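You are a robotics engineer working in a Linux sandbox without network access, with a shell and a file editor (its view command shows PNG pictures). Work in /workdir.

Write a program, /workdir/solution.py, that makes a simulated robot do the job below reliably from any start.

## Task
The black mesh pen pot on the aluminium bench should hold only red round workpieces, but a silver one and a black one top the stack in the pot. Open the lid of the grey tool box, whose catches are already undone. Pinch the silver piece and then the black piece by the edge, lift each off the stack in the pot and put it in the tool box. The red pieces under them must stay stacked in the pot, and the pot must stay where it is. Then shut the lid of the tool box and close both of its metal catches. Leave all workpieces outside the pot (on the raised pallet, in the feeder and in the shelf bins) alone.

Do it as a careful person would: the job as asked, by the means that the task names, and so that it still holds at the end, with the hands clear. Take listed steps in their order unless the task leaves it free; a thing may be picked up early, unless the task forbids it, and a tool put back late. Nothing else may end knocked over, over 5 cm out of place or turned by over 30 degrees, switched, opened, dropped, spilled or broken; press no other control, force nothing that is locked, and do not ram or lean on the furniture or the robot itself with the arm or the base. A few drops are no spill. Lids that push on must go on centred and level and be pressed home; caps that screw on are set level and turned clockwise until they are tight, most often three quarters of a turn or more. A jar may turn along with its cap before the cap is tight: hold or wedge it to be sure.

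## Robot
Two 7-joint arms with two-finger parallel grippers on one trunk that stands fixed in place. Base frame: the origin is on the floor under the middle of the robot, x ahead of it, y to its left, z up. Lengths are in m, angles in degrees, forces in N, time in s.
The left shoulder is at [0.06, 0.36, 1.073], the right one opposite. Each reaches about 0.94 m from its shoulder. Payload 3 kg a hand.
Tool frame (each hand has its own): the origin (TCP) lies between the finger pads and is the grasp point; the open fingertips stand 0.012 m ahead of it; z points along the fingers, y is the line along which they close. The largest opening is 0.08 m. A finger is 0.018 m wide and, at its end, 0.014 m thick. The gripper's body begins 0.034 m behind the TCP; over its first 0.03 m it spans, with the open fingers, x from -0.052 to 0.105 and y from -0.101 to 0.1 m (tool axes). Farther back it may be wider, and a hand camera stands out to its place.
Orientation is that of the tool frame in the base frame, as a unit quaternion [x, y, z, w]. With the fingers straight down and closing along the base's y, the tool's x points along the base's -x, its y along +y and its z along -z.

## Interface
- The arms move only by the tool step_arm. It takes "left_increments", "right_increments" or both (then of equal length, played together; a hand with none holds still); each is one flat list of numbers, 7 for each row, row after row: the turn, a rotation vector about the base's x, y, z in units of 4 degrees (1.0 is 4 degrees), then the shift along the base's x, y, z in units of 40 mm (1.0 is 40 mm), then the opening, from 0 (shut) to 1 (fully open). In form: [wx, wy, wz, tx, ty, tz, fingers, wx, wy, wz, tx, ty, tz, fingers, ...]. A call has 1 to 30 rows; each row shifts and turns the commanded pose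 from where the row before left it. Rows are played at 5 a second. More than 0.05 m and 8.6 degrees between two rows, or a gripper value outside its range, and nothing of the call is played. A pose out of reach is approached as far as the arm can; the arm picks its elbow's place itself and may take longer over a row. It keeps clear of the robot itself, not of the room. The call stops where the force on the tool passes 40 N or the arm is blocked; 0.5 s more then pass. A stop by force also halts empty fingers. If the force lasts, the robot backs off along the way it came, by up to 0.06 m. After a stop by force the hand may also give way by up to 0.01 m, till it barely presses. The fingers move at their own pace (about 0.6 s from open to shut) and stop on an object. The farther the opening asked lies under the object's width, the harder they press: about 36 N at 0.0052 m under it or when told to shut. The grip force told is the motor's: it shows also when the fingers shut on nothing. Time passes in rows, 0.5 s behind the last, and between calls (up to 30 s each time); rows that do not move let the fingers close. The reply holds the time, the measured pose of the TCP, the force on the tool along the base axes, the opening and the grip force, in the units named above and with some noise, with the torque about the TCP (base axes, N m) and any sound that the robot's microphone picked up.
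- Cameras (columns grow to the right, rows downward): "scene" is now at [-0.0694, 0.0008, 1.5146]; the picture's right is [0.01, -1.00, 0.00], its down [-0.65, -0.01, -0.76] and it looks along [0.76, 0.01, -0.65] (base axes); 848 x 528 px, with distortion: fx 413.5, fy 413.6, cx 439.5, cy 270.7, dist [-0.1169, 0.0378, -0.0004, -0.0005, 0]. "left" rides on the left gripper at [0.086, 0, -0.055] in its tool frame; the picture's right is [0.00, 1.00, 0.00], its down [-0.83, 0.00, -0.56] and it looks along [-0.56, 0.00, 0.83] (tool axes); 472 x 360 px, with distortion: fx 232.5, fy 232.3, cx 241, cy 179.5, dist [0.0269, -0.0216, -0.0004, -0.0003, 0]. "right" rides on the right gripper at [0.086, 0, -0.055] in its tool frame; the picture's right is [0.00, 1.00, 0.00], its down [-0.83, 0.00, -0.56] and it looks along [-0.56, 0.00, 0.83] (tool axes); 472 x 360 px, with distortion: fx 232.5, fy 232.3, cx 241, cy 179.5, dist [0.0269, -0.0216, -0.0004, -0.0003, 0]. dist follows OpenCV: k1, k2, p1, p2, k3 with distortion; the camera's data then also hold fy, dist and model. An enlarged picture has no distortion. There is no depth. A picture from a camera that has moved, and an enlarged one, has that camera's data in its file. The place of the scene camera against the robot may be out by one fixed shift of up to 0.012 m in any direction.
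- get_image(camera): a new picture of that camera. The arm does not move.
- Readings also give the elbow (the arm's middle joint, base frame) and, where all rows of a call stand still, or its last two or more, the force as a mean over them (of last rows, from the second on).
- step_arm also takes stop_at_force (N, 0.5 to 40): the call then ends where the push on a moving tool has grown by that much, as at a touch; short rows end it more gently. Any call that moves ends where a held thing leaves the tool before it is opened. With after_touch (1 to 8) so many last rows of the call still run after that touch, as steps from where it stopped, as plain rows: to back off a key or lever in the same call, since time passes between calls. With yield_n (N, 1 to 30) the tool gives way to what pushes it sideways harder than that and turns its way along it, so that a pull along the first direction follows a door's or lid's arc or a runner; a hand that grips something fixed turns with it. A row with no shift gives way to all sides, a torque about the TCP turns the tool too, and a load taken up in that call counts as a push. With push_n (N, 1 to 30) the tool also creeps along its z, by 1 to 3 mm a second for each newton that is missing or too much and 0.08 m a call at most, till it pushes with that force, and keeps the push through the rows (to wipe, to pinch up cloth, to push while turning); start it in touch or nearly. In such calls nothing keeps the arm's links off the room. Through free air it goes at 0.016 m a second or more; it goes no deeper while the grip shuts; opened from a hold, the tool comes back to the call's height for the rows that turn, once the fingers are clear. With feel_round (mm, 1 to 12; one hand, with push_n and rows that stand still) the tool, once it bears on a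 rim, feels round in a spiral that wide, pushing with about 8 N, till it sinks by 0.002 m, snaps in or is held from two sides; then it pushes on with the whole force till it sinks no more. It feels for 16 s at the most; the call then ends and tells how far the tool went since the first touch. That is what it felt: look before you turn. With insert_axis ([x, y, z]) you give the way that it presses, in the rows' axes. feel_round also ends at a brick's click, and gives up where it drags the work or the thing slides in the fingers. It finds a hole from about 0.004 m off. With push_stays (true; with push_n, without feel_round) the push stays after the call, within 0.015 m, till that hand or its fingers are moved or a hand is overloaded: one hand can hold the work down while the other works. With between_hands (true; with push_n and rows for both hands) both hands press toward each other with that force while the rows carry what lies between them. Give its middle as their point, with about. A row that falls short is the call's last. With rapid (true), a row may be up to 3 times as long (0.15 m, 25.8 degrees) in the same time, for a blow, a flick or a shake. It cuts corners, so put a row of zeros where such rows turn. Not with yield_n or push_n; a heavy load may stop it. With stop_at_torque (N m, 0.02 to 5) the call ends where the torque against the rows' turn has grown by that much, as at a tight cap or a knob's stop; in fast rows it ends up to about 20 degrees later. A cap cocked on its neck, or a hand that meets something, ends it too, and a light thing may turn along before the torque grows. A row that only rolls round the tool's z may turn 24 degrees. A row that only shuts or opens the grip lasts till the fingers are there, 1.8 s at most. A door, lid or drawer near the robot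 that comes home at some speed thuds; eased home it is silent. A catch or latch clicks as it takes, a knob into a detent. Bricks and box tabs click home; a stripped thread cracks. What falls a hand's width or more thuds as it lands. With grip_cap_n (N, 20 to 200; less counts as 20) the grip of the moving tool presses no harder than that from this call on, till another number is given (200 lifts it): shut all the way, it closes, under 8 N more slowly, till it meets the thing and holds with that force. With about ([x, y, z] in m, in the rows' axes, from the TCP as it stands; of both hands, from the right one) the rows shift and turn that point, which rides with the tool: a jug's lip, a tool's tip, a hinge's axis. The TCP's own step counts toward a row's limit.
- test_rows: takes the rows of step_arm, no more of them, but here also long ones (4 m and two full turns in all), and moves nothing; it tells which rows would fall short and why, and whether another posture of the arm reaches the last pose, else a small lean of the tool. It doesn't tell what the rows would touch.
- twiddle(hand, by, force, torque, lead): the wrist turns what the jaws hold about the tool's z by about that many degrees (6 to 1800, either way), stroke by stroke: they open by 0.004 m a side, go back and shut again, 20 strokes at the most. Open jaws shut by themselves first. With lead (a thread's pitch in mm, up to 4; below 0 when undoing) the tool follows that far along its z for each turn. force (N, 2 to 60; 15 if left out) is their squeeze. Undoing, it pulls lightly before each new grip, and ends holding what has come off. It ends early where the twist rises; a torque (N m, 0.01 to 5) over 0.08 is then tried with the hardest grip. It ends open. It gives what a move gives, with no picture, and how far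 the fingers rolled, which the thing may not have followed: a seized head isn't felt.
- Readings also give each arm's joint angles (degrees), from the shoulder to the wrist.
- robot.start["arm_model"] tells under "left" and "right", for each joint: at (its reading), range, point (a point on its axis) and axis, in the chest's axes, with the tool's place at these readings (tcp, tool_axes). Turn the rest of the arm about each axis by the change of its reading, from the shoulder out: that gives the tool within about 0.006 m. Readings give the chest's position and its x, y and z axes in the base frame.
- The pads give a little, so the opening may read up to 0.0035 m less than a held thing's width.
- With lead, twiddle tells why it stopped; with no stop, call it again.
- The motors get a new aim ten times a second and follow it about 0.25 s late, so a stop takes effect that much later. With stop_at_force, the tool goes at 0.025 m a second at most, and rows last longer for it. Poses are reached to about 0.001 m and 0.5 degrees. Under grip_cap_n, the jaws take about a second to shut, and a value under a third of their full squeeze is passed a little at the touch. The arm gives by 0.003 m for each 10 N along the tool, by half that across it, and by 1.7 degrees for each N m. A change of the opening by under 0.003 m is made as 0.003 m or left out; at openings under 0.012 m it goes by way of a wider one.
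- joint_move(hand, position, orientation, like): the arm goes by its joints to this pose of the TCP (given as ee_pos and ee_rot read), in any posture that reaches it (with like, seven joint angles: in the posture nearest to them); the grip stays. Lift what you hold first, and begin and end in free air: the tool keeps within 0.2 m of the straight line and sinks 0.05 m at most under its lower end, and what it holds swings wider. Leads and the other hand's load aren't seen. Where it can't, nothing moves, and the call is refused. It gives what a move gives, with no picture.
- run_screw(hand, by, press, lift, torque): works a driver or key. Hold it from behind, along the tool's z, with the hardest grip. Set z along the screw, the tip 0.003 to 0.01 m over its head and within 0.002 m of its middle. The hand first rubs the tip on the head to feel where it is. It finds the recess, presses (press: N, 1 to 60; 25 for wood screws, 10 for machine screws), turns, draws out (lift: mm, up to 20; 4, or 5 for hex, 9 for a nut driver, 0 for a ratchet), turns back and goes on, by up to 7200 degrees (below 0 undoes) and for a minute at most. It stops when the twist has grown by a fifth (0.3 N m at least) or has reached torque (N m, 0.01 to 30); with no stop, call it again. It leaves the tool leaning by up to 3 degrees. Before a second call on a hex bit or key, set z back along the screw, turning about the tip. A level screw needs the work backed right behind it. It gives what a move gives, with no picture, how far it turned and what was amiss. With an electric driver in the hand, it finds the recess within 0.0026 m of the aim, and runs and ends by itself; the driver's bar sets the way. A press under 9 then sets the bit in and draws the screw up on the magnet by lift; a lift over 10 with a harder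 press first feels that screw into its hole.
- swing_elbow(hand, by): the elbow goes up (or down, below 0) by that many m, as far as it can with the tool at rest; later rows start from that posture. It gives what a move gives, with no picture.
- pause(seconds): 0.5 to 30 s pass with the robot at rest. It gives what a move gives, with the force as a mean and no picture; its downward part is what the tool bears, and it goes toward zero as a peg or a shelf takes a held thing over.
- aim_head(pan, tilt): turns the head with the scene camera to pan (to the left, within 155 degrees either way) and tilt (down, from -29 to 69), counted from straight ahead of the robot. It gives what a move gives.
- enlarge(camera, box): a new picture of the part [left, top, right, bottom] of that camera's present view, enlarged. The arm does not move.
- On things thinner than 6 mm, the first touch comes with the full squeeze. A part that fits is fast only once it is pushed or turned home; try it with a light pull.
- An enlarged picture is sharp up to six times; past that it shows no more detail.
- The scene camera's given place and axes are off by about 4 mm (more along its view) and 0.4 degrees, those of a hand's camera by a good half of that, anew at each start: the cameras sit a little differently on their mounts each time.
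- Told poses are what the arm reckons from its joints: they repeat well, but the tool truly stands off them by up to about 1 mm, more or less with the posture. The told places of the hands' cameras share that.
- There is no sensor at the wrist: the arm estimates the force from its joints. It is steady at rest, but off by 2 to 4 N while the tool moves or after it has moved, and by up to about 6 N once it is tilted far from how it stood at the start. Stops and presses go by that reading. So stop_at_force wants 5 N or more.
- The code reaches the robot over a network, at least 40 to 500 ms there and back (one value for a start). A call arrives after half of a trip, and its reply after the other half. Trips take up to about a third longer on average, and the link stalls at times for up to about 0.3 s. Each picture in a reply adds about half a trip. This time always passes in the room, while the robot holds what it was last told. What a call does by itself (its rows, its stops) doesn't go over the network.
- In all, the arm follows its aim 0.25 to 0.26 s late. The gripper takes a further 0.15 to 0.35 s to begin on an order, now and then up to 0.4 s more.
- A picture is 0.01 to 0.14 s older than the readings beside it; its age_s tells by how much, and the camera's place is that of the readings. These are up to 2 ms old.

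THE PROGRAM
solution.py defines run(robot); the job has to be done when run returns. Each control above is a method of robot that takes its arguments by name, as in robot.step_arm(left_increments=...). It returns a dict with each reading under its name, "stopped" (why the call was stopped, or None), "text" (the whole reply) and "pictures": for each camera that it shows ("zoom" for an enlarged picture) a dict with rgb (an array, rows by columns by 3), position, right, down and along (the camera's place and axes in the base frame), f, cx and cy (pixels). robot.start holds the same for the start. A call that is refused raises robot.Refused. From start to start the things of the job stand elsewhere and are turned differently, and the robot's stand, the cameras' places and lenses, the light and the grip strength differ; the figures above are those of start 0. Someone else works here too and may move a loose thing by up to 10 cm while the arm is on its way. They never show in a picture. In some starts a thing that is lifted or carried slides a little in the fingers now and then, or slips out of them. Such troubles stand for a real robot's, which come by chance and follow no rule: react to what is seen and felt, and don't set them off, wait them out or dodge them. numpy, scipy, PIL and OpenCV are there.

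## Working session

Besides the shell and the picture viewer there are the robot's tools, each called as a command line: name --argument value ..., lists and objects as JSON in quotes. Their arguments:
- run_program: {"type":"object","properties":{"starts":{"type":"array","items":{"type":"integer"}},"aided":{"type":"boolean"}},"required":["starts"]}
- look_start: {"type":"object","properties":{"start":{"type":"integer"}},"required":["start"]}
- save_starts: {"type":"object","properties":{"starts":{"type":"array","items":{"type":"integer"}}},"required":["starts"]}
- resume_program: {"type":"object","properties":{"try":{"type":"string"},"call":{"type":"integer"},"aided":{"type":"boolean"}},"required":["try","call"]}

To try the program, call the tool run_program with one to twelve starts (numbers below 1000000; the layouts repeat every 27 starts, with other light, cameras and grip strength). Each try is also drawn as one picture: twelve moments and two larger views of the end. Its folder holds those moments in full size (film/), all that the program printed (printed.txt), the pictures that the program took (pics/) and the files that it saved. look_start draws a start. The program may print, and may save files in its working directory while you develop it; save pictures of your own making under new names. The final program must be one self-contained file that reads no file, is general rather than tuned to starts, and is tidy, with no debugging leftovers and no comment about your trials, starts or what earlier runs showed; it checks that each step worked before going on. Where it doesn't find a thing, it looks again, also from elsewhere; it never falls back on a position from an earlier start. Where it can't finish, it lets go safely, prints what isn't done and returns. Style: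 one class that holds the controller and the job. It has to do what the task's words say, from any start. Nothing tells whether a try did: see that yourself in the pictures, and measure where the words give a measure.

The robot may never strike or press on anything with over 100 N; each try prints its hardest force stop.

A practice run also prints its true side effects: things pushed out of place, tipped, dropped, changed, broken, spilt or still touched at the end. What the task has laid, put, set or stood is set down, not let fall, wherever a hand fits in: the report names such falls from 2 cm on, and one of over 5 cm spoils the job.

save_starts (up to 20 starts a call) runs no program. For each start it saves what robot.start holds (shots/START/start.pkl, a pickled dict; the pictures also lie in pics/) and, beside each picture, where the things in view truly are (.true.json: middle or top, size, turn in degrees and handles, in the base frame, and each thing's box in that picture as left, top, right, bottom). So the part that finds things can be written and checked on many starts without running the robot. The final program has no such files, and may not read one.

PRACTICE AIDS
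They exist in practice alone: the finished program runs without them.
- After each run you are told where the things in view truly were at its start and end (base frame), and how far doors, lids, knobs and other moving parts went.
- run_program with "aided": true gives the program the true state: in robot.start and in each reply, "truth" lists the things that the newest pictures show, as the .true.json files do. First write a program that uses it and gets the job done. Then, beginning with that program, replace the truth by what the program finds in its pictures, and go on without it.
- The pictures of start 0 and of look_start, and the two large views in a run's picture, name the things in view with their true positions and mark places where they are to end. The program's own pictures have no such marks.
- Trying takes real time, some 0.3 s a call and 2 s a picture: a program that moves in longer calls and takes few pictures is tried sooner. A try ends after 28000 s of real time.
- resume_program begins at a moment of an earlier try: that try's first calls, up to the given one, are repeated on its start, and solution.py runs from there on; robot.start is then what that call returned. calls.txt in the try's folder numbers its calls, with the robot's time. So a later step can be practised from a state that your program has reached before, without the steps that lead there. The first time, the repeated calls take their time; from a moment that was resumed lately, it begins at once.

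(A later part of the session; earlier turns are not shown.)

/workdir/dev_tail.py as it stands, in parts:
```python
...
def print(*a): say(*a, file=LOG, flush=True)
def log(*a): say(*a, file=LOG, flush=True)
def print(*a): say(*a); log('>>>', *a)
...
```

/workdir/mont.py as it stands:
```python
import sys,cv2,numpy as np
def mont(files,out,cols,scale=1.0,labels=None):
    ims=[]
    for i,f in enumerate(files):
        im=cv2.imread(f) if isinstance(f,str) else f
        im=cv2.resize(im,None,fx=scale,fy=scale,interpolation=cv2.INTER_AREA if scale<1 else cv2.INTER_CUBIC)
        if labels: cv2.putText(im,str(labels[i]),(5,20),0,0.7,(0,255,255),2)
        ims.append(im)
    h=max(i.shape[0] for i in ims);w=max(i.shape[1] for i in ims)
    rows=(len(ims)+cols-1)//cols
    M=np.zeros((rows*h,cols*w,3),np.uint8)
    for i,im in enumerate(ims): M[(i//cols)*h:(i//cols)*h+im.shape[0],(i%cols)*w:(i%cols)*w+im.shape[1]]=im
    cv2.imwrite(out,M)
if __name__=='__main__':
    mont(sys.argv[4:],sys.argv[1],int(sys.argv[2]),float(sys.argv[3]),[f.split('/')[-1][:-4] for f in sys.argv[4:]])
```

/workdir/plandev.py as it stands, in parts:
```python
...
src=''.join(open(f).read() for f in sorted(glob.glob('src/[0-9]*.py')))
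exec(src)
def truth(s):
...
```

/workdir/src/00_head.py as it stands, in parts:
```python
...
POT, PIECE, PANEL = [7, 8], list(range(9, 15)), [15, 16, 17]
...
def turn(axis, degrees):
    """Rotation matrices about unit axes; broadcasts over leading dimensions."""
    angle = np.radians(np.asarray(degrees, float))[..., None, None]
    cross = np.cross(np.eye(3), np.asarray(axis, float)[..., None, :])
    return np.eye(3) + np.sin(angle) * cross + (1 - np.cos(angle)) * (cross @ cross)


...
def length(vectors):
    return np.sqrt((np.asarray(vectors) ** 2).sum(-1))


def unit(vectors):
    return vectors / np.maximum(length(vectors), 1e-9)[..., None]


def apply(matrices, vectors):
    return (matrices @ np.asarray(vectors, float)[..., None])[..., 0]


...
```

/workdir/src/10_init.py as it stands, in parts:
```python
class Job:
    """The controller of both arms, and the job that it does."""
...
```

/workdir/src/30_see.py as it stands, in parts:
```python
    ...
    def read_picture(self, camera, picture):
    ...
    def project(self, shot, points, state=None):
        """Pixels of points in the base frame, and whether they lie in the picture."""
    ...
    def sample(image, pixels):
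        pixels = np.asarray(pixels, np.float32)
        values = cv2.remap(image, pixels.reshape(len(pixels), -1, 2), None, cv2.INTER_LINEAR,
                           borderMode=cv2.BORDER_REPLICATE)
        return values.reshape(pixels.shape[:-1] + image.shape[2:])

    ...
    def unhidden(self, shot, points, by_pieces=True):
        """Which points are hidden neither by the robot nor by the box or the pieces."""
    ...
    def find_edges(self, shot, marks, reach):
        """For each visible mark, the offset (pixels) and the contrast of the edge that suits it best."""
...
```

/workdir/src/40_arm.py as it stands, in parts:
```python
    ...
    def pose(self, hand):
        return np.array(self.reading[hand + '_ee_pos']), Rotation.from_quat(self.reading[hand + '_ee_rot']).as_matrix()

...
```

run_program --starts '[12,5,6]' --aided true

```text
start 12: the program ran to its end; ended at 599 s after 318 calls; force stops 0; side effects: stock silver was dropped, not set down; picture: runs/017_start12/film.png
truly, at the start (base frame, m): tool box lid middle [0.52, -0.137, 0.946], turned to -0.0 degrees (shut 0.0, open 105.0); round workpiece middle [0.48, 0.21, 0.897], turned -90.0 degrees; tool box middle [0.521, -0.139, 0.841], turned 113.0 degrees; round workpiece middle [0.48, 0.21, 0.874], turned -90.0 degrees; tool box left catch middle [0.466, -0.3, 0.861], turned to 100.0 degrees (shut 0.0, open 100.0); tool box right catch middle [0.673, -0.214, 0.861], turned to 100.0 degrees (shut 0.0, open 100.0); round workpiece middle [0.48, 0.21, 0.852], turned -90.0 degrees
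truly, at the end (base frame, m): tool box lid middle [0.453, 0.022, 0.994], turned to 105.0 degrees (shut 0.0, open 105.0); round workpiece middle [0.598, -0.061, 0.795], turned -110.0 degrees; tool box middle [0.519, -0.138, 0.841], turned 113.0 degrees; round workpiece middle [0.48, 0.21, 0.874], turned -90.0 degrees; tool box left catch middle [0.465, -0.3, 0.861], turned to 100.0 degrees (shut 0.0, open 100.0); tool box right catch middle [0.672, -0.213, 0.861], turned to 100.0 degrees (shut 0.0, open 100.0); round workpiece middle [0.48, 0.21, 0.852], turned -90.0 degrees
truly, parts that move: tool box lid turns from 0 (shut) to 105 (open) degrees: -0 at the start, -0 to 105 on the way, 105 at the end; tool box left catch turns from 0 (shut) to 100 (open) degrees: 100 at the start, 100 to 100 on the way, 100 at the end; tool box right catch turns from 0 (shut) to 100 (open) degrees: 100 at the start, 100 to 100 on the way, 100 at the end; emergency stop button slides from 0 (shut) to 6 (open) mm: 0 at the start, 0 to 0 on the way, 0 at the end; TEST key slides from 0 (shut) to 2 (open) mm: -0 at the start, -0 to -0 on the way, -0 at the end; FEED key slides from 0 (shut) to 2 (open) mm: -0 at the start, -0 to -0 on the way, -0 at the end; main switch turns from 0 (shut) to 90 (open) degrees: 0 at the start, 0 to 0 on the way, 0 at the end; top bench drawer unit drawer slides from 0 (shut) to 455 (open) mm: 0 at the start, 0 to 0 on the way, 0 at the end
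While trying to put the silver piece in the box: the piece is not between the fingers.
While trying to put the silver piece in the box: the silver piece is not where it was expected.
While trying to put the silver piece in the box: the silver piece is not where it was expected.
While trying to put the silver piece in the box: the piece is not between the fingers.
While trying to put the silver piece in the box: no arm can do this here.
While trying to put the silver piece in the box: no arm can do this here.
While trying to put the silver piece in the box: no arm can do this here.
While trying to put the silver piece in the box: no arm can do this here.
While trying to put the silver piece in the box: no arm can do this here.
While trying to put the silver piece in the box: the silver piece is not where it was expected.
While trying to put the silver piece in the box: no arm can do this here.
While trying to put the silver piece in the box: no arm can do this here.
Not done: put the silver piece in the box; put the black piece in the box; shut the lid; close the left catch; close the right catch.

start 5: the program ran to its end; ended at 894 s after 472 calls; force stops 0; side effects: none; picture: runs/017_start5/film.png
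truly, at the start (base frame, m): tool box lid middle [0.498, -0.134, 0.946], turned to -0.0 degrees (shut 0.0, open 105.0); round workpiece middle [0.53, 0.21, 0.897], turned -90.0 degrees; tool box middle [0.498, -0.136, 0.841], turned 89.0 degrees; round workpiece middle [0.53, 0.21, 0.874], turned -90.0 degrees; tool box left catch middle [0.383, -0.262, 0.861], turned to 100.0 degrees (shut 0.0, open 100.0); tool box right catch middle [0.607, -0.266, 0.861], turned to 100.0 degrees (shut 0.0, open 100.0); round workpiece middle [0.53, 0.21, 0.852], turned -90.0 degrees; round workpiece middle [0.53, 0.21, 0.829], turned -90.0 degrees; pen pot middle [0.53, 0.21, 0.829], turned -90.0 degrees; round workpiece middle [0.53, 0.21, 0.807], turned -90.0 degrees
truly, at the end (base frame, m): tool box lid middle [0.502, 0.037, 0.994], turned to 105.0 degrees (shut 0.0, open 105.0); round workpiece middle [0.533, 0.21, 0.897], turned -95.0 degrees; tool box middle [0.499, -0.136, 0.841], turned 89.0 degrees; round workpiece middle [0.531, 0.212, 0.874], turned -91.0 degrees; tool box left catch middle [0.385, -0.262, 0.861], turned to 100.0 degrees (shut 0.0, open 100.0); tool box right catch middle [0.609, -0.266, 0.861], turned to 100.0 degrees (shut 0.0, open 100.0); round workpiece middle [0.532, 0.211, 0.852], turned -91.0 degrees
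truly, parts that move: tool box lid turns from 0 (shut) to 105 (open) degrees: -0 at the start, -0 to 105 on the way, 105 at the end; tool box left catch turns from 0 (shut) to 100 (open) degrees: 100 at the start, 100 to 100 on the way, 100 at the end; tool box right catch turns from 0 (shut) to 100 (open) degrees: 100 at the start, 100 to 100 on the way, 100 at the end; emergency stop button slides from 0 (shut) to 6 (open) mm: 0 at the start, 0 to 0 on the way, 0 at the end; TEST key slides from 0 (shut) to 2 (open) mm: -0 at the start, -0 to -0 on the way, -0 at the end; FEED key slides from 0 (shut) to 2 (open) mm: -0 at the start, -0 to -0 on the way, -0 at the end; main switch turns from 0 (shut) to 90 (open) degrees: 0 at the start, 0 to 0 on the way, 0 at the end; top bench drawer unit drawer slides from 0 (shut) to 455 (open) mm: 0 at the start, 0 to 0 on the way, 0 at the end
While trying to put the silver piece in the box: the piece is not between the fingers.
While trying to put the silver piece in the box: no arm can do this here.
While trying to put the silver piece in the box: the piece is not between the fingers.
While trying to put the silver piece in the box: the silver piece is not where it was expected.
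While trying to put the silver piece in the box: the silver piece is not where it was expected.
While trying to put the silver piece in the box: the silver piece is not where it was expected.
While trying to put the silver piece in the box: the piece is not between the fingers.
While trying to put the silver piece in the box: the silver piece is not where it was expected.
While trying to put the silver piece in the box: the piece is not between the fingers.
While trying to put the silver piece in the box: the piece is not between the fingers.
While trying to put the silver piece in the box: the piece is not between the fingers.
While trying to put the silver piece in the box: the silver piece is not where it was expected.
Not done: put the silver piece in the box; put the black piece in the box; shut the lid; close the left catch; close the right catch.

start 6: the program ran to its end; ended at 215 s after 143 calls; force stops 0; side effects: none; picture: runs/017_start6/film.png
truly, at the start (base frame, m): tool box lid middle [0.5, -0.043, 0.946], turned to -0.0 degrees (shut 0.0, open 105.0); round workpiece middle [0.48, 0.21, 0.897], turned -90.0 degrees; tool box middle [0.5, -0.041, 0.841], turned -93.0 degrees; round workpiece middle [0.48, 0.21, 0.874], turned -90.0 degrees; tool box left catch middle [0.619, 0.081, 0.861], turned to 100.0 degrees (shut 0.0, open 100.0); tool box right catch middle [0.395, 0.093, 0.861], turned to 100.0 degrees (shut 0.0, open 100.0); round workpiece middle [0.48, 0.21, 0.852], turned -90.0 degrees
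truly, at the end (base frame, m): tool box lid middle [0.489, -0.215, 0.994], turned to 105.0 degrees (shut 0.0, open 105.0); round workpiece middle [0.527, 0.004, 0.795], turned -128.0 degrees; tool box middle [0.498, -0.042, 0.841], turned -93.0 degrees; round workpiece middle [0.48, 0.21, 0.874], turned -90.0 degrees; tool box left catch middle [0.616, 0.08, 0.861], turned to 100.0 degrees (shut 0.0, open 100.0); tool box right catch middle [0.392, 0.092, 0.861], turned to 100.0 degrees (shut 0.0, open 100.0); round workpiece middle [0.48, 0.21, 0.852], turned -90.0 degrees
truly, parts that move: tool box lid turns from 0 (shut) to 105 (open) degrees: -0 at the start, -0 to 105 on the way, 105 at the end; tool box left catch turns from 0 (shut) to 100 (open) degrees: 100 at the start, 100 to 100 on the way, 100 at the end; tool box right catch turns from 0 (shut) to 100 (open) degrees: 100 at the start, 100 to 100 on the way, 100 at the end; main switch turns from 0 (shut) to 90 (open) degrees: 0 at the start, 0 to 0 on the way, 0 at the end; FEED key slides from 0 (shut) to 2 (open) mm: -0 at the start, -0 to -0 on the way, -0 at the end; emergency stop button slides from 0 (shut) to 6 (open) mm: 0 at the start, 0 to 0 on the way, 0 at the end; TEST key slides from 0 (shut) to 2 (open) mm: -0 at the start, -0 to -0 on the way, -0 at the end; top bench drawer unit drawer slides from 0 (shut) to 455 (open) mm: 0 at the start, 0 to 0 on the way, 0 at the end
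While trying to put the silver piece in the box: the piece is not between the fingers.
While trying to put the silver piece in the box: the piece is not between the fingers.
While trying to put the silver piece in the box: no free path for the arm.
While trying to put the silver piece in the box: no free path for the arm.
While trying to put the silver piece in the box: no free path for the arm.
While trying to put the silver piece in the box: no free path for the arm.
While trying to put the silver piece in the box: no free path for the arm.
While trying to put the silver piece in the box: no free path for the arm.
While trying to put the silver piece in the box: no free path for the arm.
While trying to put the silver piece in the box: no free path for the arm.
While trying to put the silver piece in the box: no free path for the arm.
While trying to put the silver piece in the box: no free path for the arm.
Not done: put the silver piece in the box; put the black piece in the box; shut the lid; close the left catch; close the right catch.
```

```bash
cd /workdir; cat > lg.sh <<'EOF'
#!/bin/bash
# compact log view: lg.sh run [head count]
echo "== $1"; sed -e 's/ catches \[.*//; s/true tilt/tt/; s/  */ /g; s/While trying to put the//; s/the force on the tool changed.*/force/; s/; the commanded pose.*//; s/ t=[0-9.]*//' runs/$1/log.txt | awk '/DROP|left the tool/{f=1} f' | grep -v '^box.* ok\|^pot.* ok' | cut -c1-130 | head -${2:-50}
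EOF
./lg.sh 017_start12 34; ./lg.sh 017_start5 52;  ./lg.sh 017_start6 30
```

```text
== 017_start12
DROP at [ 0.581 -0.078 1.097]
 #55 step_arm heard: thud
>>>  silver piece in the box: the piece is not between the fingers.
 change [0.138 0.322] 0.121
 change [0.818 0.066] 0.092
 change [0.178 0.386] 0.086
 change [1.042 0.09 ] 0.084
piece #70 FAIL [0.44, 0.41, 0.36] at [0.478 0.21 0.97 ] tilt 1 err [-2. -0.1 96.3] tt 0
piece #78 ok [0.76, 0.75, 0.66] at [0.824 0.09 0.807] tilt 0 err [-155.7 99.8 -27. ] tt 0
 colour silver
PLAN pick_route left cost 27.8 [135.255, -40.0] [3, 17, 207, 24]
piece #87 FAIL [0.49] at [0.824 0.09 0.807] tilt 0 err [-155.7 99.8 -27. ] tt 0
>>>  silver piece in the box: the silver piece is not where it was expected.
 change [0.81 0.106] 0.137
 change [0.602 0.282] 0.133
 change [0.69 0.002] 0.127
 change [0.482 0.258] 0.123
piece #101 ok [0.77, 0.74, 0.68] at [0.823 0.09 0.807] tilt 1 err [-156.9 100.1 -4. ] tt 0
 colour silver
PLAN pick_route left cost 28.2 [135.685, -40.0] [3, 30, 211, 8]
piece #107 ok [0.67] at [0.824 0.092 0.807] tilt 1 err [-156.3 102.1 -27.3] tt 0
 colour silver
piece #111 FAIL [0.49] at [0.824 0.092 0.807] tilt 1 err [-156.3 102.1 -27.3] tt 0
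>>>  silver piece in the box: the silver piece is not where it was expected.
 change [0.818 0.114] 0.121
 change [0.842 0.058] 0.101
 change [0.138 0.322] 0.094
 change [0.93 0.514] 0.09
piece #128 ok [0.77, 0.73, 0.66] at [0.824 0.091 0.807] tilt 0 err [-155.7 101. -4.2] tt 0
 colour silver
PLAN pick_route left cost 30.3 [133.755, -40.0] [4, 19, 208, 22]
piece #136 ok [0.65] at [0.824 0.092 0.806] tilt 0 err [-155.8 102.4 -27.5] tt 0
 colour silver
piece #139 ok [0.53] at [0.821 0.086 0.807] tilt 1 err [-159.1 96.5 -27.4] tt 0
== 017_start5
 #43 step_arm stopped in row 8 (left hand): the held thing left the tool
>>>  silver piece in the box: the piece is not between the fingers.
 change [ 0.138 -0.326] 0.097
 change [ 1.058 -0.334] 0.066
 change [ 1.106 -0.374] 0.058
 change [ 1.09 -0.278] 0.055
piece #56 ok [0.56, 0.54, 0.53] at [ 0.158 -0.356 0.819] tilt 66 err [-368.1 -562.3 -78.3] tt 0
 colour silver
>>>  silver piece in the box: no arm can do this here.
 change [ 0.138 -0.326] 0.104
 change [ 1.066 -0.342] 0.063
 change [ 1.114 -0.382] 0.054
 change [ 0.322 -0.55 ] 0.052
piece #72 FAIL [0.53, 0.52, 0.49] at [ 0.158 -0.356 0.819] tilt 66 err [-368. -562.4 -78.3] tt 0
 travel posture off by 3.8 [-4. -0. 4. 0. 0. -0. -0.]
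piece #81 FAIL [0.45, 0.43, 0.41] at [ 0.158 -0.356 0.819] tilt 66 err [-368. -562.4 -78.3] tt 0
piece #86 ok [0.74, 0.74, 0.73] at [0.526 0.204 0.902] tilt 16 err [-0. -1.7 4.6] tt 0
 colour silver
PLAN pick_route right cost 2.7 [90.957, -8.0] [22, 47, 117, 26]
piece #94 ok [0.63] at [0.529 0.205 0.901] tilt 17 err [ 3.2 -1.2 4.3] tt 0
 colour silver
piece #98 ok [0.62] at [0.53 0.204 0.901] tilt 16 err [ 4.2 -2.4 4.5] tt 0
 colour black
 grip #102 0.0393 40.6 at [0.5299, 0.2029, 0.9064]
 #103 step_arm stopped in row 9 (right hand): the held thing left the tool
>>>  silver piece in the box: the piece is not between the fingers.
 change [0.138 0.322] 0.133
 change [0.546 0.098] 0.128
 change [0.178 0.386] 0.127
 change [0.874 0.066] 0.111
piece #118 FAIL [0.39, 0.37, 0.32] at [0.53 0.204 0.901] tilt 16 err [ 1.2 -9.4 4.5] tt 0
piece #125 FAIL [0.1, 0.1, 0.09] at [0.53 0.204 0.901] tilt 16 err [ 1.2 -9.4 4.5] tt 0
piece #132 ok [0.58, 0.57, 0.57] at [0.167 0.372 0.799] tilt 85 err [-363.3 162.3 -8.1] tt 0
 colour black
piece #140 ok [0.77, 0.73, 0.67] at [0.872 0.09 0.806] tilt 0 err [-157.8 100.2 -28.1] tt 0
 colour silver
PLAN pick_route left cost 19.2 [134.304, -32.0] [3, 36, 201, 10]
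piece #149 ok [0.59] at [0.875 0.091 0.806] tilt 1 err [-155.4 100.6 -28.3] tt 0
 colour silver
piece #153 FAIL [0.49] at [0.875 0.091 0.806] tilt 1 err [-155.4 100.6 -50.3] tt 0
>>>  silver piece in the box: the silver piece is not where it was expected.
 change [0.546 0.098] 0.101
 change [0.61 0.098] 0.088
 change [0.17 0.394] 0.088
 change [0.138 0.322] 0.088
piece #167 FAIL [0.24, 0.23, 0.23] at [0.875 0.091 0.806] tilt 1 err [ 343.6 -119.4 -23.3] tt 0
piece #169 FAIL [0.29, 0.27, 0.27] at [0.875 0.091 0.806] tilt 1 err [-155.4 100.6 -50.3] tt 0
piece #174 FAIL [0.55, 0.51, 0.5] at [0.875 0.091 0.806] tilt 1 err [ 343.6 -119.4 -23.3] tt 0
piece #181 FAIL [0.4, 0.39, 0.38] at [0.875 0.091 0.806] tilt 1 err [ 343.6 -119.4 -23.3] tt 0
piece #184 ok [0.69, 0.63, 0.62] at [0.532 0.21 0.909] tilt 19 err [ 2.6 -3.1 12.2] tt 0
 colour silver
PLAN pick_route right cost 3.0 [86.775, -8.0] [27, 46, 171, 21]
== 017_start6
DROP at [0.521 0.102 1.015]
 #45 step_arm heard: thud
>>>  silver piece in the box: the piece is not between the fingers.
 change [0.522 0.122] 0.133
 change [ 0.138 -0.318] 0.089
 change [0.674 0.058] 0.085
 change [0.818 0.114] 0.076
piece #60 ok [0.8, 0.6, 0.6] at [0.553 0.134 0.791] tilt 2 err [-0.3 0. -0.2] tt 180
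 colour silver
PLAN pick_route left cost 5.0 [272.36, 0.0] [8, 60, 198, 46]
piece #66 ok [0.69] at [0.553 0.136 0.791] tilt 3 err [ 0.3 1.7 -0.2] tt 180
 colour black
piece #70 ok [0.74] at [0.553 0.134 0.791] tilt 2 err [-0.3 -0.5 0.2] tt 180
 colour black
 grip #74 0.0394 27.2 at [0.5537, 0.1331, 0.7957]
piece #76 ok [0.83, 0.81, 0.68] at [0.552 0.135 0.865] tilt 1 err [-0.1 -0.2 0.9] tt 179
 HOLD [ 0.7 -0.8 3.8] slid -0.2
PLAN stow_route left cost 2.5 [0.04, -0.03, 0.0, 8.0, 0.0] [9, 41, 190, 53]
DROP at [0.522 0.022 1.026]
 #80 step_arm heard: thud
>>>  silver piece in the box: the piece is not between the fingers.
 change [ 0.138 -0.318] 0.104
 change [ 0.29 -0.55] 0.062
 change [ 0.066 -0.19 ] 0.053
 change [0.97 0.514] 0.053
>>>  silver piece in the box: no free path for the arm.
 change [ 0.138 -0.318] 0.108
 change [ 0.29 -0.55] 0.061
 change [ 0.066 -0.19 ] 0.055
 change [0.93 0.514] 0.052
```

```bash
cd /workdir; grep -n "grip\|left the tool\|HOLD\|DROP\|thud\|PLAN pick" runs/017_start5/log.txt | cut -c1-150; echo; grep -n "grip\|left the tool\|HOLD\|DROP\|thud" runs/017_start12/log.txt | cut -c1-150
```

```text
6:  grip #19 0.0699 23.2 at [0.4968, -0.2501, 0.9105]
10:PLAN pick_route left cost 3.3 [290.0, 0.0] [26, 47, 202, 36]
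17:  grip #42 0.0393 41.2 at [0.5279, 0.2108, 0.9003]
18:   #43 step_arm t=70.6 stopped in row 8 (left hand): the held thing left the tool; the commanded pose is now the measured one
40:PLAN pick_route right cost 2.7 [90.957, -8.0] [22, 47, 117, 26]
45:  grip #102 0.0393 40.6 at [0.5299, 0.2029, 0.9064]
46:   #103 step_arm t=188.7 stopped in row 9 (right hand): the held thing left the tool; the commanded pose is now the measured one
60:PLAN pick_route left cost 19.2 [134.304, -32.0] [3, 36, 201, 10]
77:PLAN pick_route right cost 3.0 [86.775, -8.0] [27, 46, 171, 21]
80:PLAN pick_route right cost 5.1 [436.068, -8.0] [11, 31, 182, 23]
97:PLAN pick_route left cost 3.4 [351.141, 0.0] [27, 37, 190, 35]
111:PLAN pick_route left cost 20.8 [316.69, 40.0] [3, 19, 197, 29]
114:PLAN pick_route left cost 11.6 [317.304, 24.0] [12, 14, 195, 27]
119:  grip #272 0.0 28.7 at [0.8333, 0.1278, 0.8117]
129:PLAN pick_route left cost 21.2 [311.787, 40.0] [3, 24, 198, 28]
146:PLAN pick_route left cost 4.8 [90.322, -16.0] [44, 68, 190, 32]
152:  grip #344 0.0 31.6 at [0.5202, 0.1797, 0.9274]
163:PLAN pick_route left cost 24.3 [311.623, 40.0] [3, 22, 198, 28]
168:  grip #379 0.0 31.2 at [0.8395, 0.1292, 0.8126]
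183:PLAN pick_route left cost 3.3 [292.458, 0.0] [48, 35, 190, 35]
189:  grip #431 0.0389 40.6 at [0.5287, 0.2131, 0.8993]
191:  HOLD [-0.4 -0.9  3.8] slid -0.2
193:DROP at [0.532 0.211 1.036]
194:   #435 step_arm t=837.1 heard: thud
206:PLAN pick_route left cost 20.7 [135.504, -32.0] [6, 33, 200, 9]

5:  grip #19 0.0698 25.9 at [0.5633, -0.2432, 0.912]
16:  grip #49 0.0393 43.3 at [0.4793, 0.2101, 0.9009]
18:  HOLD [-0.7  0.9  4.4] slid 0.4
20:DROP at [ 0.581 -0.078  1.097]
21:   #55 step_arm t=100.9 heard: thud
61:  grip #142 0.0 33.7 at [0.8181, 0.0891, 0.8139]
```

```bash
cd /workdir; export OMP_NUM_THREADS=1; cat > replay.py <<'EOF'
from plandev import *
from mont import mont
def log(*a): print(*a)
def load(run):
    return pickle.load(open(f'runs/{run}/looks.pkl','rb'))
def job_at(D,l):
    j=Job(Record(start=D['start'])); j.reading=l['reading']
    for k,v in pickle.loads(pickle.dumps(l['attrs'])).items(): setattr(j,k,v)
    return j
def shot_of(D,l):
    return job_at(D,l).read_picture(l['camera'],l['picture'])
def things(l):
    T=l['truth']; T=T['things'] if isinstance(T,dict) else T
    return T or []
def pieces(l): return [t for t in things(l) if t['name']=='round workpiece']
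def overlay(j,shot,pic,marks,scale=2):
    im=cv2.resize(pic['rgb'][...,::-1].copy(),None,fx=scale,fy=scale,interpolation=cv2.INTER_CUBIC)
    e=j.find_edges(shot,marks,4)
    if e is not None:
        ok=e.contrast*np.exp(-(e.offset/(1.2+0.001*e.scale))**2)
        for p,o in zip(e.pixels,ok): cv2.circle(im,tuple(np.int32((p+0.5)*scale-0.5)),1,(0,255,0) if o>0.5 else (0,0,255),-1)
    return im
def crop(im,p,r):
    im=cv2.copyMakeBorder(im,r,r,r,r,cv2.BORDER_CONSTANT); x,y=np.int32(np.clip(p,0,[im.shape[1]-2*r,im.shape[0]-2*r])); return im[y:y+2*r,x:x+2*r].copy()
EOF
sed -i 's/^exec(src)/def log(*a): print(*a)\nexec(src)/' plandev.py
cat > t1.py <<'EOF'
from replay import *
ims=[];lab=[];F={'silver':[],'black':[]}
for run in ['016_start15','016_start12','017_start5','017_start6','017_start12']:
    D=load(run)
    for l in D['looks']:
        if l['camera']=='scene': continue
        P=[t for t in pieces(l) if length(np.array(t['centre'])-l['picture']['position'])<0.27 and length(np.array(t['centre'][:2])-l['attrs']['state'][POT])<0.5]
        if not P: continue
        j=job_at(D,l); sh=j.read_picture(l['camera'],l['picture'])
        t=max(P,key=lambda t:t['centre'][2]); m=np.array(t['centre'])
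        onpot=length(m[:2]-j.state[POT])<0.01 and m[2]<0.9
        col=('silver' if m[2]>0.89 else 'black' if m[2]>0.87 else None) if onpot else 'silver' if j.stacked>=4 and not j.stowed else 'black' if j.held['left'] or j.held['right'] else None
        px,ins=j.project(sh,m[None])
        if col is None or not ins[0] or not j.unhidden(sh,m[None],False)[0]: continue
        across=unit(np.cross(sh.eye-m,sh.axes[0])); sp=apply(turn(unit(sh.eye-m),np.arange(0,360,15)),across)
        v=j.sample(sh.rgb,j.project(sh,m+np.array([0.004,0.008,0.012,0.015])[:,None,None]*sp)[0]).mean(-1)
        F[col].append((np.percentile(v,50),np.percentile(v,85),np.percentile(sh.rgb.mean(-1),60)))
        if (col=='silver' and F[col][-1][1]<125) or (col=='black' and F[col][-1][1]>72):
            ims.append(cv2.resize(crop(l['picture']['rgb'][...,::-1].copy(),px[0],70),(200,200))); lab.append('%s %d'%(col[0],F[col][-1][1]))
for c in F: print(c,len(F[c]),np.round(np.percentile(F[c],[0,10,50,90,100],axis=0)).astype(int).T.tolist())
mont(ims[:16],'v/a.png',8,1,lab)
EOF
python3 t1.py
```

```text
silver 30 [[73, 91, 111, 202, 233], [97, 102, 123, 235, 254], [22, 71, 134, 148, 163]]
black 5 [[14, 15, 24, 56, 60], [19, 20, 25, 63, 66], [42, 47, 66, 96, 116]]
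```

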